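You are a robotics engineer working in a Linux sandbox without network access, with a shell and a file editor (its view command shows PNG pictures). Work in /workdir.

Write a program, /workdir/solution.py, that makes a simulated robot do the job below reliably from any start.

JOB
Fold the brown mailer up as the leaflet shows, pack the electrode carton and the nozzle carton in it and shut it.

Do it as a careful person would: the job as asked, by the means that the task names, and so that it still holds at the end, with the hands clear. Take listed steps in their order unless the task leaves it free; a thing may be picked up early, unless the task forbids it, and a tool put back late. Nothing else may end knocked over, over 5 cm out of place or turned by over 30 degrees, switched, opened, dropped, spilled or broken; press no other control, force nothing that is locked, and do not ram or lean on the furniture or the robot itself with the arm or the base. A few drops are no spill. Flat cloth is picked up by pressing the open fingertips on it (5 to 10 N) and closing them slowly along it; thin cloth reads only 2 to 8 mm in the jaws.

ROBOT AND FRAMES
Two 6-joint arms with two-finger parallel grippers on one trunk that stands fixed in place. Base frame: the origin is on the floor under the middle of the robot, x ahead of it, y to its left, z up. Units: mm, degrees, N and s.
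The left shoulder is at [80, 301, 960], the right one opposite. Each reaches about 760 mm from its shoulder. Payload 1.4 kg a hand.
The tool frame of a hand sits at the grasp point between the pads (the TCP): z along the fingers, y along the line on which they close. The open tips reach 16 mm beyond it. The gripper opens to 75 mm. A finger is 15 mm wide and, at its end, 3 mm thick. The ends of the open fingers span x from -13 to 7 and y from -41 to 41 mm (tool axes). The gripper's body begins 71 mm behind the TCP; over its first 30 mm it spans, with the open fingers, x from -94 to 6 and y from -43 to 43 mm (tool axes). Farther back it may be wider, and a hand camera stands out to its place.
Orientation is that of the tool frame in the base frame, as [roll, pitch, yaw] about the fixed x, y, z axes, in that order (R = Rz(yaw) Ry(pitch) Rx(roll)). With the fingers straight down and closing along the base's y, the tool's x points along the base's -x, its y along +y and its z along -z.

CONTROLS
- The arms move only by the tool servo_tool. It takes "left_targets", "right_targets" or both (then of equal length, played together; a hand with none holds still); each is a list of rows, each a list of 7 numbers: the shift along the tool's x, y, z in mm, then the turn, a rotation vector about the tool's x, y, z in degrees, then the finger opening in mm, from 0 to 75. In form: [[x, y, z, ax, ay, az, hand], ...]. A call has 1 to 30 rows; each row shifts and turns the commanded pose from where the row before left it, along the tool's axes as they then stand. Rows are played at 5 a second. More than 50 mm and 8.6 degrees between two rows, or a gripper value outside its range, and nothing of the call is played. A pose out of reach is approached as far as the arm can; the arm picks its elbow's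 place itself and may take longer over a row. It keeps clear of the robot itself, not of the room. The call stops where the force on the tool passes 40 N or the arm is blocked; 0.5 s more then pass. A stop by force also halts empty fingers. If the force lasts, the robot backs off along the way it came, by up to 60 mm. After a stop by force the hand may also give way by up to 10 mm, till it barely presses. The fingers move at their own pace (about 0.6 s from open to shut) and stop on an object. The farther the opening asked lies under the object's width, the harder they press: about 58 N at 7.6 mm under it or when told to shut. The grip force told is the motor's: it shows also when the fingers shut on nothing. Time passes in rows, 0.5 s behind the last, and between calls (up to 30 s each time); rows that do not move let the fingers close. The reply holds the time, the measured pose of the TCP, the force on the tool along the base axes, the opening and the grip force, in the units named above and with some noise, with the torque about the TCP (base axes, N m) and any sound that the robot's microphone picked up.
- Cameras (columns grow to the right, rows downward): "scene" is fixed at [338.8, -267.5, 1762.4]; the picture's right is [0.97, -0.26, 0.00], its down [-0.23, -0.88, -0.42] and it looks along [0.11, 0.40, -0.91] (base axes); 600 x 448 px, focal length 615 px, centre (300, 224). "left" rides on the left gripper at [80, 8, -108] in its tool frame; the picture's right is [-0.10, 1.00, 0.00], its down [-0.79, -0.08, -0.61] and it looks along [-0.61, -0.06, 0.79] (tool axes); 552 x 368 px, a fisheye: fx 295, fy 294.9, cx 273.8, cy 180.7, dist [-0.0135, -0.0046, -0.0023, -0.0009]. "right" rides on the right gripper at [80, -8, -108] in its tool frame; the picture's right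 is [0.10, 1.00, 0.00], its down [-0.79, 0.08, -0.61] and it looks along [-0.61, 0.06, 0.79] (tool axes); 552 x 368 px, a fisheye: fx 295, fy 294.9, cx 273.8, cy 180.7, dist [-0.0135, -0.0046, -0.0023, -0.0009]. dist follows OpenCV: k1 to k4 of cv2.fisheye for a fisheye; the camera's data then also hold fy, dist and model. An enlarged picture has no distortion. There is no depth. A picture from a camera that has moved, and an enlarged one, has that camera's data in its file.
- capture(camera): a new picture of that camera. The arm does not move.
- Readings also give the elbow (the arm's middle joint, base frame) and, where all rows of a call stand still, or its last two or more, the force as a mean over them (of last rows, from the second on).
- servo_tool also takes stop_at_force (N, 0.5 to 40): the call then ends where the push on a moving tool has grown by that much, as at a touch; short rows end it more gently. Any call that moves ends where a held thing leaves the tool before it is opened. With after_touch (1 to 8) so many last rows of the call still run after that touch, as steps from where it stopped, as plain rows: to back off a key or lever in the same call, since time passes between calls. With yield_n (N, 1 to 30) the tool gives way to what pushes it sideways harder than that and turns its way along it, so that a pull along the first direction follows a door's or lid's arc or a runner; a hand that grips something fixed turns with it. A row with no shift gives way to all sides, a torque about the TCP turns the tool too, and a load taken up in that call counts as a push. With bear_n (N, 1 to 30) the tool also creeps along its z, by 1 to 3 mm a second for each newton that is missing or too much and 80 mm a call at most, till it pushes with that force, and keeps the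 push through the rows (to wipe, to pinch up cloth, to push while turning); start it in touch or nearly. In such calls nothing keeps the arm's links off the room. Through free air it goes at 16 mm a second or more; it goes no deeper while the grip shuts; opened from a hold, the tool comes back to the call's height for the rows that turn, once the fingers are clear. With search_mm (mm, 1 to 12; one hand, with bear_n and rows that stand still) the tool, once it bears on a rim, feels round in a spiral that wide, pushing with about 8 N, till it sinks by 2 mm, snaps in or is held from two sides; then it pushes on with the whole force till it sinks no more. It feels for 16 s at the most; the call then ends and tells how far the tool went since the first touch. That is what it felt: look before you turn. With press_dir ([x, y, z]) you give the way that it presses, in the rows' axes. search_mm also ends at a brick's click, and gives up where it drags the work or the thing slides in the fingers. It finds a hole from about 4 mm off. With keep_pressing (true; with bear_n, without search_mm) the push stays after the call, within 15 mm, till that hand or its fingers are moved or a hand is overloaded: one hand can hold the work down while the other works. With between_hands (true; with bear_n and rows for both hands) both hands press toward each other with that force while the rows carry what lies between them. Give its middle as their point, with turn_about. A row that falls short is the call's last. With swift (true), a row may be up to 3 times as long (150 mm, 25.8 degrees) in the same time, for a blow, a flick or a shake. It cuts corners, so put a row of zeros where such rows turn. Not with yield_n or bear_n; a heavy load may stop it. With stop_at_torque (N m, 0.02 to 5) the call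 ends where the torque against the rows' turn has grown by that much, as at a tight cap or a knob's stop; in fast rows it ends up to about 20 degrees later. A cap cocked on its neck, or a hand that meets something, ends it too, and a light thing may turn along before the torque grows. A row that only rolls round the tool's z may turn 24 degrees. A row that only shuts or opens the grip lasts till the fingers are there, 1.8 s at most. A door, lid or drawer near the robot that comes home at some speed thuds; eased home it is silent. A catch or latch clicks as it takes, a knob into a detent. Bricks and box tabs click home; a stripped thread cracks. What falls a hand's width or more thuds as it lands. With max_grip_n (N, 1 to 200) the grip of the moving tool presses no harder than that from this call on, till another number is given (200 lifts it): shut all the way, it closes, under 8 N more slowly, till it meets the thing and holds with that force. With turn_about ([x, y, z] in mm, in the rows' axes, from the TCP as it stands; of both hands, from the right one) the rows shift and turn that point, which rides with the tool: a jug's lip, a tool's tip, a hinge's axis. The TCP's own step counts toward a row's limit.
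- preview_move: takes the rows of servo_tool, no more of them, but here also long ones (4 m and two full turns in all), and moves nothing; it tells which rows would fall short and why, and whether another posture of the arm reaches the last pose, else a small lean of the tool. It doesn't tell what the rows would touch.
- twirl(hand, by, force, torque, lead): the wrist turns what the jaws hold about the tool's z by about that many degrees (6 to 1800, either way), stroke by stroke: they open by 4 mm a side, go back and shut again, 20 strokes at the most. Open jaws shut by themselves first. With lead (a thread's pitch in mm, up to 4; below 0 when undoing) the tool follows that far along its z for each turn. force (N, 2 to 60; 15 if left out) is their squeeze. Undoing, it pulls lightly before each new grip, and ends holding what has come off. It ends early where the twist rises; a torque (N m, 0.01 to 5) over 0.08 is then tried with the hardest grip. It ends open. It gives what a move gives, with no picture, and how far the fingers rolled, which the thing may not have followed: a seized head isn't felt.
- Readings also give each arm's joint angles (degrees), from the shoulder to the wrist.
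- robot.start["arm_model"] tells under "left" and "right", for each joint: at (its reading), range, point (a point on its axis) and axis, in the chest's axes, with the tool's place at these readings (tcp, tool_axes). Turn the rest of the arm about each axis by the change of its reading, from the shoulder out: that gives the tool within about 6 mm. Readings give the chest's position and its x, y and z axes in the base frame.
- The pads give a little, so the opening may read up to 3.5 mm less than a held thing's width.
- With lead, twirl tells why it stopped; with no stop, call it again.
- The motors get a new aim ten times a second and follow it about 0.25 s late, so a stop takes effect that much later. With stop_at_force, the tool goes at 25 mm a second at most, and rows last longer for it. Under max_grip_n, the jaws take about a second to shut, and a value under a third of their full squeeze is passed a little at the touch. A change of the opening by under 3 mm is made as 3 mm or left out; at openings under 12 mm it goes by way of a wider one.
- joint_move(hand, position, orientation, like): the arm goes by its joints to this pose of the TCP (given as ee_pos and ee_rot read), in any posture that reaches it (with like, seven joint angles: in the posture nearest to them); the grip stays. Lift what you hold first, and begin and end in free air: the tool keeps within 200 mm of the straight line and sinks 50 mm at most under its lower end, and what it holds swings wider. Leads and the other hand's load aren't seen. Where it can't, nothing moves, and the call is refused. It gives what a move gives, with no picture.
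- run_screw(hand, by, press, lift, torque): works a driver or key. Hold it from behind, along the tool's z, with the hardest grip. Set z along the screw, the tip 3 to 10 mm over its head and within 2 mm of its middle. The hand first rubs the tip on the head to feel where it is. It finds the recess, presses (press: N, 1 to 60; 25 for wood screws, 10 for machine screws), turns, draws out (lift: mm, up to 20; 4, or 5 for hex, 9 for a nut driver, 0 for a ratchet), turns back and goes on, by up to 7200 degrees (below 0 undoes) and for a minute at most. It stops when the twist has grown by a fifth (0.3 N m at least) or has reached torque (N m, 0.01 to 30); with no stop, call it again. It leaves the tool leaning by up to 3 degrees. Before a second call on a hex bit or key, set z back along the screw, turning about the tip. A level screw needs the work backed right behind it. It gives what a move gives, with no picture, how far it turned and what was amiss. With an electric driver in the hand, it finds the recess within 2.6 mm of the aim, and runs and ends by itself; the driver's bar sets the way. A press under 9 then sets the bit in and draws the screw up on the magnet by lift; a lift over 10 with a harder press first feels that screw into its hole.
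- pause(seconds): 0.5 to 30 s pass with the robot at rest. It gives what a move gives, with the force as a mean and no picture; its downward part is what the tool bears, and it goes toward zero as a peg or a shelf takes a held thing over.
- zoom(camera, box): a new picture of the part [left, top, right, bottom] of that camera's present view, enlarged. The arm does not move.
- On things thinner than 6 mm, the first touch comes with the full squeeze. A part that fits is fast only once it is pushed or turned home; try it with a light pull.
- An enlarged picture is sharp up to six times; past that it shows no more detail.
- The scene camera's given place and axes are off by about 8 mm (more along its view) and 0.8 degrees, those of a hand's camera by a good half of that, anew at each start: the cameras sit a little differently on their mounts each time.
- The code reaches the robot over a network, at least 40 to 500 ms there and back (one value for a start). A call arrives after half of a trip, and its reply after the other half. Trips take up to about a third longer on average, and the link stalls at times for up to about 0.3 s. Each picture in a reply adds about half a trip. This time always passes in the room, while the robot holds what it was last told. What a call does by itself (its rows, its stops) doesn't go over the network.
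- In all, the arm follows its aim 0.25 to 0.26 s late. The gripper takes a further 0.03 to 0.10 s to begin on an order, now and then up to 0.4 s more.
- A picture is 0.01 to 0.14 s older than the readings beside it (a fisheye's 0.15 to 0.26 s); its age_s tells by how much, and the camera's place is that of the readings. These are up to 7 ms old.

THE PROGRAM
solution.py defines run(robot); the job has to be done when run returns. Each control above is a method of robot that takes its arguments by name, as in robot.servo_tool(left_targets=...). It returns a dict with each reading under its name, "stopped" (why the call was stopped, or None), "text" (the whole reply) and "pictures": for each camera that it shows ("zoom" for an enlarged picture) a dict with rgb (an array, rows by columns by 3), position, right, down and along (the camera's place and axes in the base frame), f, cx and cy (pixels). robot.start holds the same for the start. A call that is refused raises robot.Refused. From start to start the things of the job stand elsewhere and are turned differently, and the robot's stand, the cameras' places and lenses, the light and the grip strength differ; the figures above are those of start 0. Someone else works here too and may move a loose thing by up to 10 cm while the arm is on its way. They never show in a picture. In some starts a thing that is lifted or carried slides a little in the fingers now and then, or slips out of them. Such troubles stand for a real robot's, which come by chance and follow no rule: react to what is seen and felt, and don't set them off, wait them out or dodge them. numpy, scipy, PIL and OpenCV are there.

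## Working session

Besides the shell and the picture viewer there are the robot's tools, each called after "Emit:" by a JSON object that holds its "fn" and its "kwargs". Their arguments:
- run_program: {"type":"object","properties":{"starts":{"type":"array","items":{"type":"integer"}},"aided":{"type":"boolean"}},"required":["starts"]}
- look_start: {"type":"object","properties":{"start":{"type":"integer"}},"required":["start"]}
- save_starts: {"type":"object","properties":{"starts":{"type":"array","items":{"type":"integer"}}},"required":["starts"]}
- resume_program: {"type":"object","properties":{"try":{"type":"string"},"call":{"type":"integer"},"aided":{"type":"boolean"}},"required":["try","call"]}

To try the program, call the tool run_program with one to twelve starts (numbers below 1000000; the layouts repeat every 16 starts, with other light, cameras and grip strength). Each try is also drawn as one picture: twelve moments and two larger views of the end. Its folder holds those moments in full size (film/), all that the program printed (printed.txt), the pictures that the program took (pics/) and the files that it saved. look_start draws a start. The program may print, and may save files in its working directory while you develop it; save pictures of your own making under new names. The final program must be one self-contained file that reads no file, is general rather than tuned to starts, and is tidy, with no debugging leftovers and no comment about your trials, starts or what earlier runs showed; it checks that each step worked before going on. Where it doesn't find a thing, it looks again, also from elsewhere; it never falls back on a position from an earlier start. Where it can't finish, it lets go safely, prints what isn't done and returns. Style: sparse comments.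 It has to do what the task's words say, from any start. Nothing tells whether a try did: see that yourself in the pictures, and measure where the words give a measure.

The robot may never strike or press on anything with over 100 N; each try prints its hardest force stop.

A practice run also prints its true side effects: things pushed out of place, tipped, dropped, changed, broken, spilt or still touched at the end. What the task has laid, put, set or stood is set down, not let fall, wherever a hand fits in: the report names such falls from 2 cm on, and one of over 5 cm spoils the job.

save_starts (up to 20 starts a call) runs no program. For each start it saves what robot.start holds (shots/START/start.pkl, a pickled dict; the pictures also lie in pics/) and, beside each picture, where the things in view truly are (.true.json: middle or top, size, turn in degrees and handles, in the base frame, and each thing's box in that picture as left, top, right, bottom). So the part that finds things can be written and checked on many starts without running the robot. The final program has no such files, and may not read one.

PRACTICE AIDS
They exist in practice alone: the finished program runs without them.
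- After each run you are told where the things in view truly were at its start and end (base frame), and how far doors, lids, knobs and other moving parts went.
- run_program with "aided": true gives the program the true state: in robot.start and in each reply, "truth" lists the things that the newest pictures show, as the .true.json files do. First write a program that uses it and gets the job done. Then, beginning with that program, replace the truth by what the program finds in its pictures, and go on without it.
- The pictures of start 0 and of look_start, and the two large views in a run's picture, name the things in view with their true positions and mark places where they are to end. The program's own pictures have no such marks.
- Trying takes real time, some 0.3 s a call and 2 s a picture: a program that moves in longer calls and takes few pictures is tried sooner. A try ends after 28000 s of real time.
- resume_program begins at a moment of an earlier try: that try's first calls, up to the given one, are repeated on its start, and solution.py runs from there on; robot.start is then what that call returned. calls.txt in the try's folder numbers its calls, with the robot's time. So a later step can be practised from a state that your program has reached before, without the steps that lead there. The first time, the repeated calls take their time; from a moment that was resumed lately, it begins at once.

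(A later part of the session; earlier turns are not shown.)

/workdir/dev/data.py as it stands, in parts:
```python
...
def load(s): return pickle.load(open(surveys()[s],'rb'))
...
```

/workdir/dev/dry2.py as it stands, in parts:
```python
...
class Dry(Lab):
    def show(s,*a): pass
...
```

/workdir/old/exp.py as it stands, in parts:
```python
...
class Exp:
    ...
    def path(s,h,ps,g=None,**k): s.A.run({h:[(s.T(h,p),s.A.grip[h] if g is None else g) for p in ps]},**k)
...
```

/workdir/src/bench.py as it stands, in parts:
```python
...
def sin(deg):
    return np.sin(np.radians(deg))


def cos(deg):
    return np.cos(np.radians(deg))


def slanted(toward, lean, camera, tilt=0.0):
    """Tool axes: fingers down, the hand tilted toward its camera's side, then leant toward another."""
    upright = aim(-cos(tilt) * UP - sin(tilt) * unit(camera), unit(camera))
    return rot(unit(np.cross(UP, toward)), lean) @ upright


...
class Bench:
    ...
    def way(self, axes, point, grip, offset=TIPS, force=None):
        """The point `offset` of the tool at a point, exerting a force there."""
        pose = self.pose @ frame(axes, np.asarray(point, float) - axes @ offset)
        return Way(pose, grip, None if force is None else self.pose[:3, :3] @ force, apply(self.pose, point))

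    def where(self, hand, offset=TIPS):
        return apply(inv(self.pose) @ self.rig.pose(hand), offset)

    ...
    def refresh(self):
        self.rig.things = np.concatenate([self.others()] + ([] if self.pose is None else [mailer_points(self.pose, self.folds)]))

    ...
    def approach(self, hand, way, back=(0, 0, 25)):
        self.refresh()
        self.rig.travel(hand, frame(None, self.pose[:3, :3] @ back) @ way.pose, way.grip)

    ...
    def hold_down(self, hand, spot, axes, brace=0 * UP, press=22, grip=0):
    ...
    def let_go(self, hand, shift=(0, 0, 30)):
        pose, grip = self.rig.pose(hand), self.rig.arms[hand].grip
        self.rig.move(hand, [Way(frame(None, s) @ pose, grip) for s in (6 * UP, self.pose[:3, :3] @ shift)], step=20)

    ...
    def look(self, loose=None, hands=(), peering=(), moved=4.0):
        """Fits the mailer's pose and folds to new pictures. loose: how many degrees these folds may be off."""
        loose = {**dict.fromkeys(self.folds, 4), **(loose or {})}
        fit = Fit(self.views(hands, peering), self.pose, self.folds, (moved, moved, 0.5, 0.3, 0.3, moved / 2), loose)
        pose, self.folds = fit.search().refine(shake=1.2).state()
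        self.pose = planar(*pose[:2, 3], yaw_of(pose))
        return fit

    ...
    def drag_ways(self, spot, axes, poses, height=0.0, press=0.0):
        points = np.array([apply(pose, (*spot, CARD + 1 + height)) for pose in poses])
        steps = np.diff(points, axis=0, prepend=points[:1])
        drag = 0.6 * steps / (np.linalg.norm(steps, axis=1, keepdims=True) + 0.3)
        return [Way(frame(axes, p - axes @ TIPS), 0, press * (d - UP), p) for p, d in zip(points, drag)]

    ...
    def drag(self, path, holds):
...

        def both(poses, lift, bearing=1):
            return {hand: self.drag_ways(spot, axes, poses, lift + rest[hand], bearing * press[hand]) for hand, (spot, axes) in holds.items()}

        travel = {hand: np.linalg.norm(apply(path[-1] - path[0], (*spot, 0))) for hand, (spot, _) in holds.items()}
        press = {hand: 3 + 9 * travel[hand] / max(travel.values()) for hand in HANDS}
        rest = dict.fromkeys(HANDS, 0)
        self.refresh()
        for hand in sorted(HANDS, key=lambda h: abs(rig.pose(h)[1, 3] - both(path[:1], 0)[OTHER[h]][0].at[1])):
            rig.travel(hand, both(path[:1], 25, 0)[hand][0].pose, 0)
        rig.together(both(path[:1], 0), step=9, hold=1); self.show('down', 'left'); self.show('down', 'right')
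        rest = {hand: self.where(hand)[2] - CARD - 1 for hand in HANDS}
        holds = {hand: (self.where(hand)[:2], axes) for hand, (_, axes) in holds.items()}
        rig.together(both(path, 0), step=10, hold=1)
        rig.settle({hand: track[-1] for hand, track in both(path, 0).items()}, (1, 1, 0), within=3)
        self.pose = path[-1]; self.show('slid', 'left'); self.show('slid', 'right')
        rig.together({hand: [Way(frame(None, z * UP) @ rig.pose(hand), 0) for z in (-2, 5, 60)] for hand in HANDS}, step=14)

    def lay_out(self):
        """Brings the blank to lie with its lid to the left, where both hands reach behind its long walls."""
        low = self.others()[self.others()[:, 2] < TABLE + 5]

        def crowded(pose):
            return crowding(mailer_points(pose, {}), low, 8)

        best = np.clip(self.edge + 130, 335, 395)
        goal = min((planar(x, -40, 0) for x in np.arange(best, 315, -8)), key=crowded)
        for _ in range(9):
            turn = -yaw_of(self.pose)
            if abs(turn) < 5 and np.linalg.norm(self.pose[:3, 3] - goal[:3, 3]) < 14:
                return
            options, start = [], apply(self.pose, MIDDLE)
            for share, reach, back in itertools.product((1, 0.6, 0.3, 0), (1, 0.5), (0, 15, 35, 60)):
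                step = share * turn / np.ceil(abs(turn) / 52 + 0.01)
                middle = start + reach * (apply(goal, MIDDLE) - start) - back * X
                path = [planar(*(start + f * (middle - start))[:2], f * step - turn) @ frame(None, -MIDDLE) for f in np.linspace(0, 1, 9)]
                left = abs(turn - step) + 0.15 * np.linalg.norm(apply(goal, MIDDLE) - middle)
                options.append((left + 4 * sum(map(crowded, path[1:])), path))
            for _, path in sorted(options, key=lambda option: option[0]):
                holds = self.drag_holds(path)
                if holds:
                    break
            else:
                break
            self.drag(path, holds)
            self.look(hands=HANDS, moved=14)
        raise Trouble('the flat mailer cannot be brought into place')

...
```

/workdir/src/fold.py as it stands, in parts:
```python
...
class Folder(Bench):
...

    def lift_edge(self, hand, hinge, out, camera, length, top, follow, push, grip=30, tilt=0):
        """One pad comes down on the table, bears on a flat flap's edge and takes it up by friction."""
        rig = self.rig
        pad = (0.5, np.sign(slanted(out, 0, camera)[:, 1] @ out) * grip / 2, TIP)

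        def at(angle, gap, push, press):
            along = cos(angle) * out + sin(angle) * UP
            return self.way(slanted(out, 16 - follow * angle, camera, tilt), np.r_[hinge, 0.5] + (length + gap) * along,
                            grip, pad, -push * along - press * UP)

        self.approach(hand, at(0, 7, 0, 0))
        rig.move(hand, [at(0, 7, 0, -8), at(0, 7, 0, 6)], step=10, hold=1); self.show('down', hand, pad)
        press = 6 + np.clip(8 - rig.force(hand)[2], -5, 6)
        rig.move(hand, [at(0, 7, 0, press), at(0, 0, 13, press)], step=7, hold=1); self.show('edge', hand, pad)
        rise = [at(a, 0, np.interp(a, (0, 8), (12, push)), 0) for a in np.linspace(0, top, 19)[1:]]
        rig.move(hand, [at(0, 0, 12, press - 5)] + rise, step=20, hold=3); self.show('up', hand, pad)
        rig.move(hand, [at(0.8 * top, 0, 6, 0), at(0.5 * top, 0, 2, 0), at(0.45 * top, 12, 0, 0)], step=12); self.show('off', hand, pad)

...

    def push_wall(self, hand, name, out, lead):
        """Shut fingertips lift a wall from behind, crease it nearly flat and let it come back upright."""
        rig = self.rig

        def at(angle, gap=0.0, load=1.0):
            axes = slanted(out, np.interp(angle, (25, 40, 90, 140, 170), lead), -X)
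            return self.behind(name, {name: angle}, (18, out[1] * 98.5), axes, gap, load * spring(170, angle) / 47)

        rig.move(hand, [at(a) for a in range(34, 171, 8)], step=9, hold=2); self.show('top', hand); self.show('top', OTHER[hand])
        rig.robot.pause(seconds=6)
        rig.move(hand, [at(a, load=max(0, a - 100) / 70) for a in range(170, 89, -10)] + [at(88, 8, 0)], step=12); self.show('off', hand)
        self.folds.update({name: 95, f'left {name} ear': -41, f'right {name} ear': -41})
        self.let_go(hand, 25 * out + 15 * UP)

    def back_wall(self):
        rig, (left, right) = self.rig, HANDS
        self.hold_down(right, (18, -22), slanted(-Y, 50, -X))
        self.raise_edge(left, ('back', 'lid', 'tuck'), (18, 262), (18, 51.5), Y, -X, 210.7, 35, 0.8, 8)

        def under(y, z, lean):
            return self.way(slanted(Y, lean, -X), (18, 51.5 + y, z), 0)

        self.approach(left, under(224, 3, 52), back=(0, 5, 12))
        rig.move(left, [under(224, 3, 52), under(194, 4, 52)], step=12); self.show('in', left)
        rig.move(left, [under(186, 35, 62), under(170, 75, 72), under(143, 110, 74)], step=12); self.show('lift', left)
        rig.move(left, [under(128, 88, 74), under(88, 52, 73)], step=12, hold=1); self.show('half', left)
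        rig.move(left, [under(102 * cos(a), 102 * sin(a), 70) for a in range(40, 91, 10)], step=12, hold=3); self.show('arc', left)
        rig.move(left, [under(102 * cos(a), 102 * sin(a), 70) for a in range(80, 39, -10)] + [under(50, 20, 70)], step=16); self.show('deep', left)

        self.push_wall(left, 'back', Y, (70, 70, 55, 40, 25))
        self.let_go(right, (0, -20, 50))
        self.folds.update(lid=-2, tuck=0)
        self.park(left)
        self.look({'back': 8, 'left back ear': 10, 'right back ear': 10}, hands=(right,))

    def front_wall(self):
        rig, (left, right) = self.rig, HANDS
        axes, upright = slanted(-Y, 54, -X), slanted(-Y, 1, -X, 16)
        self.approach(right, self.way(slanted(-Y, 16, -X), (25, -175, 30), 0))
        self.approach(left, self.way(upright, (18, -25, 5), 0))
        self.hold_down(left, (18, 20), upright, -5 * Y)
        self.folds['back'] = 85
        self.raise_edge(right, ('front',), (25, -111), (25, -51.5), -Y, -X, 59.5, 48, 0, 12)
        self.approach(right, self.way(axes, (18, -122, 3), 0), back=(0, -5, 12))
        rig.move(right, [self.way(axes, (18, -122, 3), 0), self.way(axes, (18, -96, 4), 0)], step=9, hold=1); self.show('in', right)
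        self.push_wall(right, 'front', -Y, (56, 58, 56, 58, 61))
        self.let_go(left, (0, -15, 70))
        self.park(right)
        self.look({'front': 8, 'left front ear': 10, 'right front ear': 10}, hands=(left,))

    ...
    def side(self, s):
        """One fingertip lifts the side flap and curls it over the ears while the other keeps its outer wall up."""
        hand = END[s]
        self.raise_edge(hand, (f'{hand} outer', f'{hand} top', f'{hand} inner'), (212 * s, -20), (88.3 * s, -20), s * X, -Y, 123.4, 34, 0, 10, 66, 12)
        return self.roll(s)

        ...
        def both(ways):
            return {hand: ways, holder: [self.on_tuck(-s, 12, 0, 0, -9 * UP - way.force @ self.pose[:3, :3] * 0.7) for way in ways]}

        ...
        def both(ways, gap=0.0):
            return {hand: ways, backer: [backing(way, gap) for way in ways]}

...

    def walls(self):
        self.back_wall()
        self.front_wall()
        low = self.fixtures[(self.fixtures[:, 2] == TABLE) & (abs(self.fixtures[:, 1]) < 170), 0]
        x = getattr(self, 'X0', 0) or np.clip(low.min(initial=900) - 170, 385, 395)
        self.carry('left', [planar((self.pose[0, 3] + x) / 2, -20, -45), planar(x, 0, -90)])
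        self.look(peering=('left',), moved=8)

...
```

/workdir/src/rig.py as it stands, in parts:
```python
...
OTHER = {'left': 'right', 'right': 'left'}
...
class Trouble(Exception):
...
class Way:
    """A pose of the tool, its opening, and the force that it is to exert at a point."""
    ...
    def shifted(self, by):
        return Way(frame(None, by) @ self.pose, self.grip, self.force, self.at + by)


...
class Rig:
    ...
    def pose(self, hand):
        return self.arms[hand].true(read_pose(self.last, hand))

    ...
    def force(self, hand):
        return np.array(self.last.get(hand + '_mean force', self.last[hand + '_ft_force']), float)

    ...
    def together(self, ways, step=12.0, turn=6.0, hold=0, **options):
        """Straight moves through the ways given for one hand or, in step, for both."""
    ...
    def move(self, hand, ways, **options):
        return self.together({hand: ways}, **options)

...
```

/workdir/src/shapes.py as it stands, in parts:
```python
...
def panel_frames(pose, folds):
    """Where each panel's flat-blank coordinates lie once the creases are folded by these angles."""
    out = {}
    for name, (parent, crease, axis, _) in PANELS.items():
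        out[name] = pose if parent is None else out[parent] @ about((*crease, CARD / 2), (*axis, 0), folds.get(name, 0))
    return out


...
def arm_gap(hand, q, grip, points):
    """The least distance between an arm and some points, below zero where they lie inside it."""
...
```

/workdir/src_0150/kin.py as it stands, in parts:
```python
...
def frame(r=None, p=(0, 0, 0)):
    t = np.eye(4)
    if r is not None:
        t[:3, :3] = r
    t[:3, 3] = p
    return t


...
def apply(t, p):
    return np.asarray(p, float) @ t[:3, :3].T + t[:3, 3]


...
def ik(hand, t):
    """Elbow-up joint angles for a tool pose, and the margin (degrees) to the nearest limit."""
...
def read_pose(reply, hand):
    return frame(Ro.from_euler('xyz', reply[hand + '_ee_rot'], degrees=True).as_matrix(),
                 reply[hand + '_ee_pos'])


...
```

Emit:
{"fn": "resume_program", "kwargs": {"try": "072_start28", "call": 110, "aided": true}}

```text
start 28: the program ran to its end; ended at 284 s after 51 calls; force stops 0; side effects: sp box is still touched; picture: runs/075_start28/film.png
truly, at the start (base frame, mm): brown mailer middle [420.0, 16.0, 741.0], turned -111.0 degrees; electrode carton middle [537.0, 250.0, 748.0], turned -20.0 degrees; brown mailer inside top [424.0, 15.0, 743.0], turned -111.0 degrees; nozzle carton middle [530.0, -272.0, 748.0], turned 27.0 degrees; brown mailer left front ear middle [384.0, 145.0, 741.0], turned to -0.0 degrees (shut 90.0, open 0.0); brown mailer right inner wall middle [355.0, -155.0, 741.0], turned to -0.0 degrees (shut 90.0, open 0.0); brown mailer left inner wall middle [485.0, 187.0, 741.0], turned to -0.0 degrees (shut 90.0, open 0.0); brown mailer left wall top middle [474.0, 157.0, 741.0], turned to -0.0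 degrees (shut 90.0, open 0.0); brown mailer right wall top middle [366.0, -125.0, 741.0], turned to -0.0 degrees (shut 90.0, open 0.0); brown mailer left outer wall middle [462.0, 126.0, 741.0], turned to -0.0 degrees (shut 90.0, open 0.0)
truly, at the end (base frame, mm): brown mailer middle [410.0, -50.0, 741.0], turned -4.0 degrees; electrode carton middle [427.0, 383.0, 748.0], turned -1.0 degrees; brown mailer inside top [411.0, -46.0, 743.0], turned -4.0 degrees; nozzle carton middle [414.0, -390.0, 748.0], turned -1.0 degrees; brown mailer front wall middle [405.0, -131.0, 743.0], turned to 2.8 degrees (shut 90.0, open 0.0); brown mailer back wall middle [416.0, 31.0, 741.0], turned to 0.0 degrees (shut 90.0, open 0.0); brown mailer right front ear middle [512.0, -137.0, 743.0], turned to 0.0 degrees (shut 90.0, open 0.0); brown mailer right back ear middle [523.0, 22.0, 742.0], turned to 0.3 degrees (shut 90.0, open 0.0); brown mailer right outer wall middle [528.0, -58.0, 742.0], turned to 0.0 degrees (shut 90.0, open 0.0); brown mailer lid middle [421.0, 110.0, 742.0], turned to -0.0 degrees (shut 90.0, open 0.0); brown mailer right wall top middle [561.0, -60.0, 742.0], turned to 0.6 degrees (shut 90.0, open 0.0); brown mailer left back ear middle [309.0, 36.0, 742.0], turned to 0.2 degrees (shut 90.0, open 0.0); brown mailer left outer wall middle [293.0, -42.0, 742.0], turned to 0.0 degrees (shut 90.0, open 0.0); brown mailer left front ear middle [298.0, -122.0, 743.0], turned to 0.2 degrees (shut 90.0, open 0.0); brown mailer right lid wing middle [519.0, 104.0, 742.0], turned to 0.3 degrees (shut 90.0, open 0.0); brown mailer right inner wall middle [593.0, -62.0, 742.0], turned to -0.0 degrees (shut 90.0, open 0.0)
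truly, parts that move: brown mailer left front ear turns from 90 (shut) to 0 (open) degrees: -0 at the start, -0 to 0.2 on the way, 0.2 at the end; brown mailer right inner wall turns from 90 (shut) to 0 (open) degrees: -0 at the start, -0 to -0 on the way, -0 at the end; brown mailer left inner wall turns from 90 (shut) to 0 (open) degrees: -0 at the start, -0 to -0 on the way, -0 at the end; brown mailer left wall top turns from 90 (shut) to 0 (open) degrees: -0 at the start, -0 to 1.2 on the way, 0.7 at the end; brown mailer right wall top turns from 90 (shut) to 0 (open) degrees: -0 at the start, -0 to 0.8 on the way, 0.6 at the end; brown mailer left outer wall turns from 90 (shut) to 0 (open) degrees: -0 at the start, -0.2 to -0 on the way, 0 at the end; brown mailer front wall turns from 90 (shut) to 0 (open) degrees: 0 at the start, 0 to 17.5 on the way, 2.8 at the end; brown mailer right front ear turns from 90 (shut) to 0 (open) degrees: -0 at the start, -0 to 0.1 on the way, 0 at the end
step:161/284s
```

```bash
cd /workdir; cat runs/075_start28/log.txt
```

```text
== <function exp at 0x7f5112743a60> 110
112 hold l [16 19  0] [ 2  5 15] g0.0/44 0,2/0/0 
113 hold l [15 20 -2] [ 2  6 21] g0.0/44  
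16 0 0
116 edge [  24.8 -106.2   -0.3] [-2.1 -9.8  5.3] -0.0 along -4.8 across -1.8 blank [0.2 2.1] lean 16.3
117 6 [  25.8 -106.     7.8] [ 3.7 -6.5 -3. ] 6.1 along -4.7 across 0.5 blank [0.2 2.1] lean 16.4
118 9 [  25.7 -106.     8.6] [ 1.9 -6.8 -3. ] 7.3 along -4.6 across 0.1 blank [0.2 2.1] lean 16.4
119 12 [  25.6 -105.7   11.4] [-0.2 -7.7 -2.7] 9.8 along -4.4 across 0.5 blank [0.2 2.1] lean 16.2
120 15 [  25.7 -105.4   12.8] [-0.5 -6.9 -3.3] 10.7 along -4.5 across 1.0 blank [0.2 2.1] lean 15.8
121 18 [ 27.4 -83.5  21.7] [ 1.7 -0.7 -1.3] -0.0 along -27.5 across 20.2 blank [0.2 2.1] lean 21.2
28 0 0
124 edge [  25.1 -107.1    0. ] [  0.6 -10.8   8.7] -0.0 along -3.9 across -1.5 blank [0.2 2.1] lean 28.7
125 6 [  25.7 -106.2    6.2] [ 4.7 -8.4 -2.7] 4.1 along -4.6 across 0.8 blank [0.2 2.1] lean 28.5
126 9 [  25.8 -106.5    8.1] [ 1.  -8.3 -1.1] 6.0 along -4.1 across 0.8 blank [0.2 2.1] lean 28.4
127 12 [ 25.1 -92.7  16.3] [ 2.1 -0.1 -3. ] 0.2 along -18.2 across 14.7 blank [0.2 2.1] lean 31.8
16 0.8 0
130 edge [  25.4 -106.4   -0.1] [ 1.7 -9.5  4.9] -0.0 along -4.6 across -1.6 blank [0.  1.8] lean 16.4
131 6 [  25.8 -106.     7.3] [-1.9 -9.6  0. ] 6.7 along -4.7 across -0.6 blank [0.  1.8] lean 11.7
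132 9 [  25.8 -105.5    9.6] [-2.1 -7.8 -2.1] 8.9 along -4.9 across -0.3 blank [0.  1.8] lean 9.6
133 12 [  25.7 -104.9   12.8] [-2.9 -9.6 -1.3] 12.4 along -4.9 across -0.4 blank [0.  1.8] lean 7.0
134 15 [  25.7 -104.3   15.6] [-4.1 -9.4 -2.4] 14.9 along -4.8 across 0.1 blank [0.  1.8] lean 4.3
135 18 [ 31.8 -81.2  18.3] [ 0.3  0.  -1.3] 0.1 along -29.8 across 16.8 blank [0.  1.8] lean 7.0
6 0 0
138 edge [  26.  -105.9   -0.9] [-1.9 -9.9  3.1] 0.1 along -5.1 across -2.5 blank [0.  1.8] lean 6.7
139 6 [  26.8 -105.8    6.5] [ 3.  -7.4 -2.4] 6.0 along -5.0 across -0.7 blank [0.  1.8] lean 6.5
140 9 [  26.5 -105.4    8.6] [  0.4 -10.1  -2.9] 8.2 along -5.1 across -0.6 blank [0.  1.8] lean 6.6
141 12 [  26.5 -105.1   11. ] [ 0.7 -7.9 -2.5] 10.4 along -5.0 across -0.4 blank [0.  1.8] lean 6.4
142 15 [  26.6 -104.9   12.9] [-0.6 -8.6 -3.4] 12.5 along -4.9 across -0.4 blank [0.  1.8] lean 6.3
143 18 [  26.5 -104.5   14.7] [ 0.1 -7.8 -2.6] 14.2 along -4.9 across -0.2 blank [0.  1.8] lean 6.3
144 21 [  26.4 -103.8   18.1] [-0.1 -8.9 -3.2] 17.4 along -4.7 across 0.2 blank [0.  1.8] lean 6.0
6 0.8 0
147 edge [  25.9 -105.9   -1.1] [ -2.8 -10.6   2.8] 1.8 along -5.2 across -4.3 blank [0.  1.8] lean 6.8
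148 6 [  26.5 -105.5    7.2] [ -5.4 -10.6   1. ] 9.1 along -5.3 across -3.0 blank [0.  1.8] lean 1.9
149 9 [  26.4 -104.7   10.1] [-5.4 -9.1  1.4] 12.3 along -5.7 across -3.0 blank [0.  1.8] lean -0.5
150 12 [  26.6 -104.5   12. ] [-3.7 -9.7 -0.2] 14.0 along -5.5 across -2.6 blank [0.  1.8] lean -2.7
151 15 [  26.9 -103.7   14.4] [ 4.2 -7.6 -0.8] 16.1 along -5.8 across -2.0 blank [0.  1.8] lean -5.3
16 0 10
154 edge [  24.9 -106.4    0.9] [ 0.6 -8.9  7.7] 2.3 along -4.6 across -2.8 blank [-0.2  1.8] lean 16.6
155 6 [  25.6 -105.6    6.5] [ 0.8 -8.8 -1.8] 6.6 along -5.2 across -1.2 blank [-0.2  1.8] lean 16.6
156 9 [  25.6 -106.     8.5] [ 1.  -7.4 -1.3] 8.4 along -4.5 across -1.1 blank [-0.2  1.8] lean 16.7
157 12 [  25.4 -105.5   11.2] [-0.2 -7.5 -2.3] 11.0 along -4.7 across -0.8 blank [-0.2  1.8] lean 16.4
158 15 [  25.5 -104.8   14.2] [-2.  -9.4 -1.5] 14.5 along -4.7 across -1.1 blank [-0.2  1.8] lean 16.1
159 18 [  25.5 -104.8   16.2] [ 2.5 -5.7 -3.3] 15.9 along -4.2 across -0.4 blank [-0.2  1.8] lean 16.2
160 21 [  25.4 -104.4   17.8] [ 1.2 -6.7 -3.1] 17.5 along -4.1 across -0.4 blank [-0.2  1.8] lean 15.8
```

```bash
cd /workdir; for d in runs/072_*; do echo $d; grep -h "up l\|INTERR\|DRIFT\|TURNED\|== walls" $d/log.txt | cut -c1-170; done; cat dev/dry2.py
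```

```text
runs/072_start28
== walls 110
117 up l [ 19 218 119] [-2  4  1] g30.8/2  tuck=5.9 lid=28.4 back=13.2
runs/072_start31
INTERRUPTED stopped in row 6 (right hand): the held thing left the tool; the commanded pose is now the measured one []
== walls 123
130 up l [ 16 206 115] [-3  1  0] g29.4/0 0,1/0/0 lid=5.0
runs/072_start32
== walls 125
132 up l [ 20 206 115] [-3  1  0] g30.6/0  lid=-1.0
139 up l [ 20 206 115] [-3  1  0] g30.6/0  
146 up l [ 21 208 115] [-3  1  0] g30.6/0  lid=3.6
153 up l [ 16 214 118] [-4  4  0] g30.7/1  tuck=5.2 lid=29.4 back=14.9
runs/072_start33
== walls 101
108 up l [ 22 206 115] [-4  2  0] g30.5/0  
115 up l [ 20 206 115] [-2  1  0] g30.5/0  lid=1.0
122 up l [ 19 217 117] [-3  4  1] g30.8/1  tuck=5.7 lid=28.1 back=13.8
runs/072_start37
INTERRUPTED stopped in row 3 (right hand): the force on the tool passed its limit at 40 N (the readings are from after the stop); the commanded pose is now the measured o
== walls 118
125 up l [ 19 208 117] [-3  2  0] g30.4/0 0,1/0/0 
132 up l [ 11 220 119] [-3  3  0] g30.7/1  tuck=5.3 lid=25.5 back=15.4
runs/072_start40
TURNED left 3.0
INTERRUPTED stopped in row 2 (right hand): the force on the tool passed its limit at 40 N (the readings are from after the stop); the commanded pose is now the measured o
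DRIFT left [  2.5  -2.3 -13.2]
== walls 89
96 up l [ 21 206 116] [-2  1  0] g30.4/0  
103 up l [ 21 205 117] [0 0 0] g30.4/0  
110 up l [ 22 206 117] [-1  1  0] g30.4/0 0,-1/0/0 
117 up l [ 22 206 117] [-2  1  0] g30.4/0  lid=2.3
124 up l [ 16 215 120] [-3  4  0] g30.4/1  tuck=5.2 lid=28.0 back=15.7
runs/072_start41
INTERRUPTED stopped in row 15 (right hand): the force on the tool passed its limit at 40 N (the readings are from after the stop); the commanded pose is now the measured 
== walls 82
89 up l [ 22 207 118] [-3  1  0] g30.4/0  
96 up l [ 22 207 116] [-2  2  0] g30.4/0  
103 up l [ 21 208 117] [-1  1  0] g30.4/0  
110 up l [ 20 208 118] [-3  1  0] g30.4/0  lid=2.7
117 up l [ 14 216 119] [-2  3  0] g30.6/1  tuck=5.2 lid=27.2 back=16.1
runs/072_start42
== walls 133
140 up l [ 24 205 115] [-3  3  0] g30.1/0  lid=5.5
import sys; sys.path.insert(0,'/workdir/dev')
from lab import *
from dry import Fake,_jf
import io,contextlib
Arm.joints_for=lambda s,w:_jf(s,Way(w.pose,w.grip))
class Dry(Lab):
    def show(s,*a): pass
    def learn(s): pass
    def find_blank(s):
        s.pose=true_pose(s.TT); s.park()
    def take_stock(s):
        for n in CARTONS:
            t=thing(s.TT,n+' carton') or thing(s.T2,n+' carton'); s.cartons[n]=planar(*t['centre'][:2],t['yaw'])
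        s.fixtures=s.FX
    def survey(s,sights):
        for h in HANDS:
            got=[bool(s.peer(h,apply(s.pose,MIDDLE),*g)) for g in sights]; s.park(h)
            if not all(got): print('DRY: sights',h,got)
        return []
    def spot_carton(s,*a): return True
    def holds(s,n): return True
    def lock(s,k): Lab.lock(s,k); return True
    def look(s,loose=None,hands=(),peering=(),moved=4):
        if len(s.views(hands,peering))<1+len(hands)+len(peering): print('DRY: no peer')
        if sys._getframe(1).f_code.co_name=='raise_edge': s.folds[list(loose)[0]]=14 if len(loose)==1 else 6
    def views(s,*a): return Folder.views(s,*a)
if __name__=='__main__':
    import json,bench
    EDGE={0:309,1:261,2:309,3:309,4:309,5:150,6:210,7:309,8:150,9:210,10:309,11:261}
    os.chdir('/tmp')
    for st in map(int,sys.argv[2:]):
        f=Fake(st); start=pickle.load(open(f'/workdir/shots/{st}/start.pkl','rb')); TT=[]
        for c in ('scene','left','right'):
            j=json.load(open(f'/workdir/shots/{st}/pics/000_{c}.true.json')); TT+=j if isinstance(j,list) else j['things']
        J=begin(f,cls=Dry); J.TT=J.T2=TT; pic=start['pictures']['scene']
        sv=glob.glob(f'/workdir/runs/064_start{st+16}/survey.pkl'); r=start
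        if sv: D=pickle.load(open(sv[0],'rb')); pic=D['scene']['pictures']['scene']; r=D['parked']; J.T2=D['scene']['truth']
        v=View(pic,camera_pose(pic),(0,0,0),SHELF_PARTS+[p for h in HANDS for p in arm_parts(h,ik(h,read_pose(r,h))[0],75)]); v.balance(table_cast(v))
        J.X0=float(os.environ.get('X0',0)); J.FX=J.fixtures; J.pose=true_pose(TT); J.take_stock(); J.FX=find_obstacles(v,np.concatenate([mailer_points(J.pose,{})]+[carton_points(*i) for i in J.cartons.items()]))
        e=EDGE.get(st) or find_edge([v],J.pose); bench.find_edge=lambda *a:e; J.eyes.take=lambda *a:1
        print('== start',st,'edge',e,'foot',J.FX[abs(J.FX[:,1])<170][:,0].min()); t=time.time()
        for step in sys.argv[1].split(','):
            out=io.StringIO()
            try:
                with contextlib.redirect_stdout(out): getattr(J,step)()
            except Trouble as x: print(out.getvalue(),step,'TROUBLE',x); break
            print(step,round(f.t),*[l.replace('DRY: ','') for l in out.getvalue().split('\n') if l.startswith(('DRY','TURN'))])
        print('cpu',round(time.time()-t))
```

```bash
cd /workdir; for s in 31 37 40 41; do echo == $s; grep -B5 -A5 "INTERR\|DRIFT" runs/072_start$s/log.txt | cut -c1-150; done
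```

```text
== 31
31 grip l [-286  -77    6] [0 0 1] g37.8/20  
32 put l [-385 -151    7] [0 1 0] g37.8/20  
37 SPOT nozzle right True 0.9,2.8/1
38 at r [288 132   5] [-1  0  1] g64.0/0  
39 grip r [289 132   5] [ 0 -1  0] g35.6/26  
INTERRUPTED stopped in row 6 (right hand): the held thing left the tool; the commanded pose is now the measured one []
40 put r [305 195  16] [-1  0  0] g16.2/0  
44 SPOT nozzle scene True -2.5,0.4/1
46 SPOT nozzle right True -0.2,2.1/1
47 at r [287 165   6] [0 1 1] g63.7/0  
48 grip r [287 166   5] [0 0 0] g35.6/26  
== 37
71 slid r [113 -73   5] [-5 -4  9] g0.0/39  
75 LOOK lay_out sup 0.94/483 err -0.4,-1.2/-0.1 t 156
DRAG [([270.0, -34.0], -40), ([319.0, -40.0], 0)] [[-55.0, 135.0], [118.0, -30.0]]
78 down l [-53 138   4] [ 1  2 13] g0.0/39 0,1/0/0 
78 down r [116 -40   3] [ 0 -4 24] g0.0/39  
INTERRUPTED stopped in row 3 (right hand): the force on the tool passed its limit at 40 N (the readings are from after the stop); the commanded pose i
82 slid l [-66 140   7] [-2  1  3] g0.0/39 -10,10/-6/0 
82 slid r [108 -34   2] [-10  -7  23] g0.3/1  
86 LOOK lay_out sup 0.93/408 err -0.9,0.1/-0.1 t 177
DRAG [([308.0, -30.0], -6), ([319.0, -40.0], 0)] [[55.0, 135.0], [-55.0, -85.0]]
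89 down l [ 46 139   3] [0 1 6] g0.0/39 1,0/0/0 
== 40
TURNED left 3.0
51 LOOK lay_out sup 0.94/449 err -1.6,0.4/0.1 t 97
DRAG [([365.0, -7.0], 35), ([335.0, -40.0], 0)] [[55.0, 135.0], [-55.0, -85.0]]
54 down l [ 57 135   4] [ 3 -2 14] g0.0/44 2,0/0/0 
54 down r [-57 -87   2] [-2 -1 13] g0.0/43  
INTERRUPTED stopped in row 2 (right hand): the force on the tool passed its limit at 40 N (the readings are from after the stop); the commanded pose i
58 slid l [ 73 119   5] [-1 -3  9] g0.0/45 4,7/2/0 
58 slid r [-71 -90   3] [ 3  2 12] g0.0/0  
62 LOOK lay_out sup 0.94/406 err -1.3,-0.2/0.0 t 114
DRIFT left [  2.5  -2.3 -13.2]
89 SURVEY 11 18 [338.9 -33.5] 1.8 t 169.3
== walls 89
91 hold r [ 12 -27   0] [ 1 -4 15] g0.0/44 0,0/0/0 
92 hold r [ 11 -27  -1] [ 1 -5 21] g0.0/44  
94 down l [ 15 270   0] [3 0 7] g30.0/0  
== 41
40 put r [  42 -258    6] [1 0 1] g35.5/25  
44 LOOK prepare sup 0.89/301 err 0.4,-0.1/-0.0 t 92
DRAG [([399.0, -125.0], -9), ([343.0, -40.0], 0)] [[55.0, 135.0], [-55.0, -85.0]]
47 down l [ 44 141   0] [-2  2 18] g0.0/40  
47 down r [-54 -87   3] [ 2  0 12] g0.0/40  
INTERRUPTED stopped in row 15 (right hand): the force on the tool passed its limit at 40 N (the readings are from after the stop); the commanded pose 
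51 slid l [ 39 144  -1] [ 2 -1 20] g0.0/39 -6,-7/-3/0 
51 slid r [-64 -83   4] [-3  1  3] g0.0/0  
55 LOOK lay_out sup 0.91/525 err -1.0,0.2/-0.1 t 115
82 SURVEY 11 20 [335.3 -47. ] -2.9 t 176.8
== walls 82
```

```bash
cd /workdir; cat > dev/st.py <<'EOF'
import sys; sys.path.insert(0,'/workdir/dev')
from lab import *
def states(run,start):
    fh=open(f'/workdir/runs/{run:03d}_start{start}/states.pkl','rb'); out={}
    while True:
        try: d=pickle.load(fh); out[d['n']]=d
        except EOFError: return out
if __name__=='__main__':
    S=states(int(sys.argv[1]),int(sys.argv[2])); h=sys.argv[3]
    for n in map(int,sys.argv[4:]):
        r=S[n]['last']; q=ik(h,read_pose(r,h))[0]; c=S[n]['arms'][h].command
        print(n,r[h+'_ee_pos'],'cmd',c[:3,3],'F',r[h+'_ft_force'],r[h+'_wrist_torque'],'q',q,'shelf %.0f'%arm_gap(h,q,0,SHELF),(r['stopped'] or '')[:30])
EOF
python3 dev/st.py 72 37 right 77 78 79 80 81 82; python3 dev/st.py 72 40 right 53 54 55 56 57 58;  python3 dev/st.py 72 41 right 46 47 48 49 50 51; cat src/kin.py | sed -n 1,135p
```

```text
77 [343.2, -141.2, 781.4] cmd [ 343.1 -140.9  783.1] F [1.3, 0.8, -1.2] [0.05, -0.01, 0.05] q [ 23.6  23.7 125.4  16.7  85.4  25.5] shelf 50 
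78 [335.3, -146.9, 756.7] cmd [ 334.7 -148.3  750.9] F [-2.5, -3.4, 24.5] [-0.04, 0.01, 0.01] q [ 23.6  27.9 126.5  13.8  86.1  25.4] shelf 48 
79 [390.3, -121.5, 756.8] cmd [448.6 -82.9 752.3] F [-9.1, -11.2, 28.0] [-0.15, 0.25, 0.07] q [24.6 45.  95.2 38.6 87.8 24.5] shelf 50 
80 [389.6, -122.1, 760.1] cmd [458.5 -73.1 751.7] F [0.2, -1.0, 0.9] [0.0, 0.04, 0.04] q [25.  46.5 91.8 43.  88.7 24.1] shelf 50 stopped in row 3 (right hand):
81 [429.4, -83.4, 756.9] cmd [468.4 -63.4 751.2] F [-5.3, -7.8, 26.2] [-0.16, 0.27, 0.1] q [26.2 49.9 85.3 37.8 86.  27.1] shelf 50 
82 [432.5, -83.5, 756.8] cmd [476.6 -67.9 750.9] F [-10.2, -6.9, 22.8] [-0.16, 0.25, 0.01] q [25.4 51.1 83.4 39.2 84.3 26.8] shelf 50 
53 [374.2, -95.7, 784.6] cmd [374.3 -97.2 785.1] F [-1.4, -0.5, 0.9] [-0.03, 0.01, -0.01] q [25.5 40.1 97.9 38.8 78.6 22.5] shelf 50 
54 [373.5, -99.3, 757.7] cmd [ 375.2 -102.1  750.7] F [-0.9, -2.2, 13.4] [-0.01, -0.08, -0.06] q [25.4 43.9 98.3 35.5 79.4 22.1] shelf 50 
55 [299.1, -108.4, 757.3] cmd [ 263.1 -125.5  752.2] F [11.0, -3.4, 24.3] [-0.03, -0.06, -0.09] q [ 29.1  29.6 125.   17.7  78.9  26.6] shelf 34 
56 [301.4, -104.3, 760.3] cmd [ 253.3 -132.1  752.5] F [0.6, -0.4, 6.2] [0.01, -0.03, -0.01] q [ 29.1  28.5 126.1  15.7  78.3  27.1] shelf 33 stopped in row 2 (right hand):
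57 [268.1, -121.2, 757.9] cmd [ 243.5 -142.2  752.9] F [5.1, 2.0, 11.9] [0.03, -0.16, 0.02] q [ 28.1  26.4 131.8  16.   75.7  25.6] shelf 10 
58 [270.3, -121.5, 758.0] cmd [ 253.4 -139.4  752.6] F [3.2, 2.2, 11.9] [0.05, -0.15, 0.02] q [ 27.8  28.  129.2  19.   75.5  25.2] shelf 15 
46 [331.6, -203.6, 781.9] cmd [ 333.  -201.5  782.8] F [-0.1, -0.1, -0.2] [-0.01, -0.02, -0.01] q [ 12.1  31.  115.4  36.7  80.2  12.2] shelf 50 
47 [333.4, -203.4, 756.7] cmd [ 335.2 -204.3  752.4] F [2.2, -0.7, 11.9] [-0.06, -0.11, 0.01] q [ 12.2  35.  116.1  31.8  80.6  12.3] shelf 50 
48 [312.0, -169.2, 758.4] cmd [ 288.4 -123.   754.5] F [-1.9, -0.5, 2.5] [-0.02, -0.01, 0.0] q [ 19.3  33.3 118.8  30.4  81.   18.8] shelf 50 stopped in row 15 (right hand)
49 [277.3, -120.1, 758.0] cmd [ 278.9 -112.9  754.7] F [5.8, -3.4, 14.5] [-0.13, -0.14, 0.03] q [ 29.2  31.3 122.8  26.5  79.6  29.3] shelf 24 
50 [278.8, -121.8, 758.1] cmd [ 288.5 -118.9  754.5] F [-0.3, -1.0, 8.9] [-0.03, -0.09, -0.02] q [ 27.7  32.5 121.6  27.8  77.6  28.3] shelf 28 
51 [282.0, -124.2, 758.3] cmd [ 298.1 -123.9  754.2] F [-2.7, 0.8, 2.6] [0.02, 0.03, -0.03] q [ 26.2  34.  119.7  29.9  76.   27.2] shelf 33 
import numpy as np
from scipy.spatial.transform import Rotation as Ro

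HANDS = ('left', 'right')
SIDE = {'left': 1.0, 'right': -1.0}
TABLE = 740.0
Q_LO = np.array([-148, -88, 2, -88, 2, -118.0])
Q_HI = np.array([173, 118, 175, 88, 178, 118.0])
Q_REF = np.array([0, 0, 90, 90, 90, 0.0])
UP = np.array([0, 0, 1.0])


def log(*words):
    print(*words)


def unit(v):
    v = np.asarray(v, float)
    return v / np.linalg.norm(v)


def rot(axis, deg):
    x, y, z = axis
    k = np.array([[0, -z, y], [z, 0, -x], [-y, x, 0.0]])
    a = np.radians(deg)
    return np.eye(3) + np.sin(a) * k + (1 - np.cos(a)) * (k @ k)


def frame(r=None, p=(0, 0, 0)):
    t = np.eye(4)
    if r is not None:
        t[:3, :3] = r
    t[:3, 3] = p
    return t


def inv(t):
    return frame(t[:3, :3].T, -t[:3, :3].T @ t[:3, 3])


def apply(t, p):
    return np.asarray(p, float) @ t[:3, :3].T + t[:3, 3]


def about(point, axis, deg):
    r = rot(axis, deg)
    return frame(r, np.asarray(point, float) - r @ point)


def twist(v):
    return frame(Ro.from_rotvec(v[3:6], degrees=True).as_matrix(), v[:3])


def untwist(t):
    return np.r_[t[:3, 3], Ro.from_matrix(t[:3, :3]).as_rotvec(degrees=True)]


def planar(x, y, yaw, z=TABLE):
    return frame(rot(UP, yaw), (x, y, z))


def yaw_of(t):
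    return np.degrees(np.arctan2(t[1, 0], t[0, 0]))


def wrap(a, period=360.0):
    return (a + period / 2) % period - period / 2


def joint_axes(hand):
    s = SIDE[hand]
    points = np.array([[60, 0, 919], [80, 0, 960], [80, 0, 1224], [325, 0, 1284],
                       [364.5, 0, 1210], [325, 0, 1174.7]]) + [0, 300 * s, 0]
    axes = np.array([[0, 0, -s], [0, 1, 0], [0, 1, 0], [0, 1, 0], [s, 0, 0], [0, 0, s]])
    return points, axes, frame(np.diag([-1, 1, -1.0]), (281, 300 * s, 1043.7))


def fk(hand, q, full=False):
    points, axes, tool = joint_axes(hand)
    t, ps, axs = np.eye(4), [], []
    for p, a, d in zip(points, axes, q - Q_REF):
        ps.append(apply(t, p))
        axs.append(t[:3, :3] @ a)
        t = t @ about(p, a, d)
    return (t @ tool, np.array(ps), np.array(axs)) if full else t @ tool


def ik(hand, t):
    """Elbow-up joint angles for a tool pose, and the margin (degrees) to the nearest limit."""
    s = SIDE[hand]
    r = t[:3, :3]
    wrist = apply(t, (-44, 0, -166.3)) - (60, 300 * s, 960)
    heading = np.degrees(np.arctan2(wrist[1], wrist[0]))
    m = rot(UP, -heading) @ r @ np.diag([-1, 1, -1.0])
    pitch, roll, spin = Ro.from_matrix(m).as_euler('YXZ', degrees=True)
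    u = np.hypot(wrist[0], wrist[1]) - 20 + 74 * np.sin(np.radians(pitch))
    v = wrist[2] + 74 * np.cos(np.radians(pitch))
    d, fore = np.hypot(u, v), np.hypot(245, 60)
    c = (d * d - 264 ** 2 - fore ** 2) / (2 * 264 * fore)
    bend = np.arccos(np.clip(c, -1, 1))
    q2 = np.degrees(np.arctan2(u, v) - np.arctan2(fore * np.sin(bend), 264 + fore * np.cos(bend)))
    q3 = np.degrees(bend) + 13.76
    q = np.array([-s * heading, q2, q3, 180 + pitch - q2 - q3, 90 + s * roll, s * spin])
    return q, joint_margin(q) - max(0.0, d - 264 - fore)


def joint_margin(q):
    return min((q - Q_LO).min(), (Q_HI - q).min(), q[2] - 30)


def joints(reply, hand):
    return np.array(reply[hand + '_joint angles'], float)[[0, 1, 3, 4, 5, 6]]


def read_pose(reply, hand):
    return frame(Ro.from_euler('xyz', reply[hand + '_ee_rot'], degrees=True).as_matrix(),
                 reply[hand + '_ee_pos'])


def between(a, b, f):
    turn = Ro.from_matrix(a[:3, :3].T @ b[:3, :3]).as_rotvec()
    return frame(a[:3, :3] @ Ro.from_rotvec(turn * f).as_matrix(), a[:3, 3] + f * (b[:3, 3] - a[:3, 3]))


def aim(along, back):
    """Tool axes with the fingers along one direction and the camera side toward another."""
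    z = unit(along)
    x = unit(np.asarray(back, float) - z * (z @ back))
    return np.column_stack([x, np.cross(z, x), z])


def jacobian(hand, q, point):
    """Metres of a point's motion, and turn, for each radian of each joint."""
    _, p, a = fk(hand, q, True)
    return np.vstack([np.cross(a, (point - p) / 1000).T, a.T])
```

```bash
cd /workdir; python3 - <<'EOF'
import re
p='src/fold.py'; s=open(p).read()
a=s.index("    def lift_edge("); b=s.index("    def push_wall(")
s=s[:a]+'''    def lift_edge(self, hand, hinge, out, camera, length, top, lean, follow, push, tilt=0):
        """One pad comes down on the table, bears on a flat flap's edge and takes it up by friction."""
        rig, grip = self.rig, 7.3 / sin(lean)
        pad = (0.5, np.sign(slanted(out, 0, camera)[:, 1] @ out) * grip / 2, TIP)

        def at(angle, gap, push, press):
            along = cos(angle) * out + sin(angle) * UP
            return self.way(slanted(out, lean - follow * angle, camera, tilt), np.r_[hinge, 0.5] + (length + gap) * along,
                            grip, pad, -push * along - press * UP)

        self.approach(hand, at(0, 7, 0, 0))
        rig.move(hand, [at(0, 7, 0, -8), at(0, 7, 0, 6)], step=10, hold=1); self.show('down', hand, pad)
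        press = 6 + np.clip(8 - rig.force(hand)[2], -5, 6)
        rig.move(hand, [at(0, 7, 0, press), at(0, 0, 14, press)], step=7, hold=1); self.show('edge', hand, pad)
        rise = [at(a, 0, np.interp(a, (0, 8), (14, push)), 0) for a in np.linspace(0, top, 19)[1:]]
        rig.move(hand, [at(0, 0, 14, press - 5)] + rise, step=20, hold=3); self.show('up', hand, pad)
        rig.move(hand, [at(0.8 * top, 0, 6, 0), at(0.5 * top, 0, 2, 0), at(0.45 * top, 12, 0, 0)], step=12); self.show('off', hand, pad)

    def raise_edge(self, hand, names, point, *args):
        """Lifts a flap's edge till it stays high enough for fingertips to pass under. names: its panels, inner first."""
        for attempt in range(7):
            height = apply(panel_frames(np.eye(4), self.folds)[names[-1]], (*point, 0))[2]
            print('edge at', round(height, 1))
            if height >= 9:
                return
            self.lift_edge(hand, *args)
            self.folds[names[0]] = max(self.folds.get(names[0], 0), 4)
            self.look({name: 12 if len(names) == 1 else 6 for name in names}, hands=(hand,), moved=2.5)
        raise Trouble(f'the {names[-1]} flap does not come up')

    def raise_front(self, lean, follow):
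        self.raise_edge('right', ('front',), (25, -111), (25, -51.5), -Y, -X, 59.5, 42, lean, follow, 16)

'''+s[b:]
s=s.replace("(18, 51.5), Y, -X, 210.7, 35, 0.8, 8)","(18, 51.5), Y, -X, 210.7, 35, 6, 0.8, 9)")
s=s.replace("self.raise_edge(right, ('front',), (25, -111), (25, -51.5), -Y, -X, 59.5, 48, 0, 12)","self.raise_front(16, 0)")
s=s.replace("(212 * s, -20), (88.3 * s, -20), s * X, -Y, 123.4, 34, 0, 10, 66, 12)","(212 * s, -28), (88.3 * s, -28), s * X, -Y, 123.4, 34, 7, 0, 11, 16)")
s=s.replace("""    def walls(self):
        self.back_wall()""","""    def walls(self):
        self.hold_down('left', (22, 28), slanted(Y, 50, -X), -5 * Y)
        self.raise_front(6, 0.7)
        self.let_go('left', (0, 25, 50))
        self.back_wall()""")
s=s.replace("self.look({'back': 8, 'left back ear': 10, 'right back ear': 10}, hands=(right,))","self.look({'back': 8, 'front': 6, 'left back ear': 10, 'right back ear': 10}, hands=(right,))")
open(p,'w').write(s)
p='src/bench.py'; s=open(p).read()
a=s.index("        def both(poses, lift, bearing=1):"); b=s.index("    def lay_out(")
s=s[:a]+'''        def both(poses, lift, bearing=1):
            return {hand: [way.shifted(extra[hand]) for way in self.drag_ways(spot, axes, poses, lift, bearing * press[hand])]
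                    for hand, (spot, axes) in holds.items()}

        travel = {hand: np.linalg.norm(apply(path[-1] - path[0], (*spot, 0))) for hand, (spot, _) in holds.items()}
        press = {hand: 3 + 8 * travel[hand] / max(travel.values()) for hand in HANDS}
        extra = {hand: np.zeros(3) for hand in HANDS}
        self.refresh()
        for hand in sorted(HANDS, key=lambda h: abs(rig.pose(h)[1, 3] - both(path[:1], 0)[OTHER[h]][0].at[1])):
            rig.travel(hand, both(path[:1], 25, 0)[hand][0].pose, 0)
        rig.together(both(path[:1], 0), step=9, hold=1); self.show('down', 'left'); self.show('down', 'right')
        holds = {hand: (self.where(hand)[:2], axes) for hand, (_, axes) in holds.items()}
        for stage in (slice(1, 3), slice(3, 5), slice(5, 7), slice(7, 9), slice(8, 9)):
            for hand in HANDS:
                extra[hand][2] += np.clip((rig.force(hand)[2] - press[hand] - 1) / 3, -2, 5)
            ways = {hand: track[stage] for hand, track in both(path, 0).items()}
            rig.together(ways, step=10); print([rig.force(h).round() for h in HANDS])
            for hand in HANDS:
                miss = rig.miss(hand, ways[hand][-1].shifted(-extra[hand]))
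                extra[hand][:2] = np.clip(extra[hand] + 0.5 * miss, -12, 12)[:2]
        self.pose = path[-1]; self.show('slid', 'left'); self.show('slid', 'right')
        rig.together({hand: [Way(frame(None, z * UP) @ rig.pose(hand), 0) for z in (-2, 5, 60)] for hand in HANDS}, step=14)

'''+s[b:]
open(p,'w').write(s)
EOF
X0=390 timeout 550 python3 dev/dry2.py prepare,walls,ears,sides 1 5 8 2>&1 | cut -c1-600
```

```text
== start 1 edge 261 foot 696.0
prepare 138 drag {'table': -7} drag {'table': -7}
walls 281
ears 366
sides 504 lock {'other': 4} lock {'other': 4}
cpu 18
== start 5 edge 150 foot 549.0
prepare 146 pick {'shelf': 6} pick {'shelf': 6} set_aside {'shelf': 6} drag {'table': -7} drag {'table': -9} drag {'table': -7} drag {'table': -9} drag {'table': -7}
walls 289
ears 374 approach {'fixture': -8} ear {'fixture': -24}
sides 512 lock {'other': 4} lock {'other': 4}
cpu 22
== start 8 edge 150 foot 558.0
prepare 143 sights left [True, False, True, True] sights right [True, False, True, True] drag {'fixture': 12} drag {'table': -7} drag {'table': -8} drag {'table': -6}
walls 285
ears 371 approach {'fixture': 5} ear {'fixture': 8}
sides 509 lock {'other': 4} lock {'other': 4}
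cpu 21
```

```bash
cd /workdir; cat > solution.py <<'EOF'
import sys; sys.path.insert(0,'/workdir/dev')
from lab import *
def run(robot): attempt(robot,'prepare,walls,ears,sides,fill,shut')
EOF
```

```text
(no output)
```

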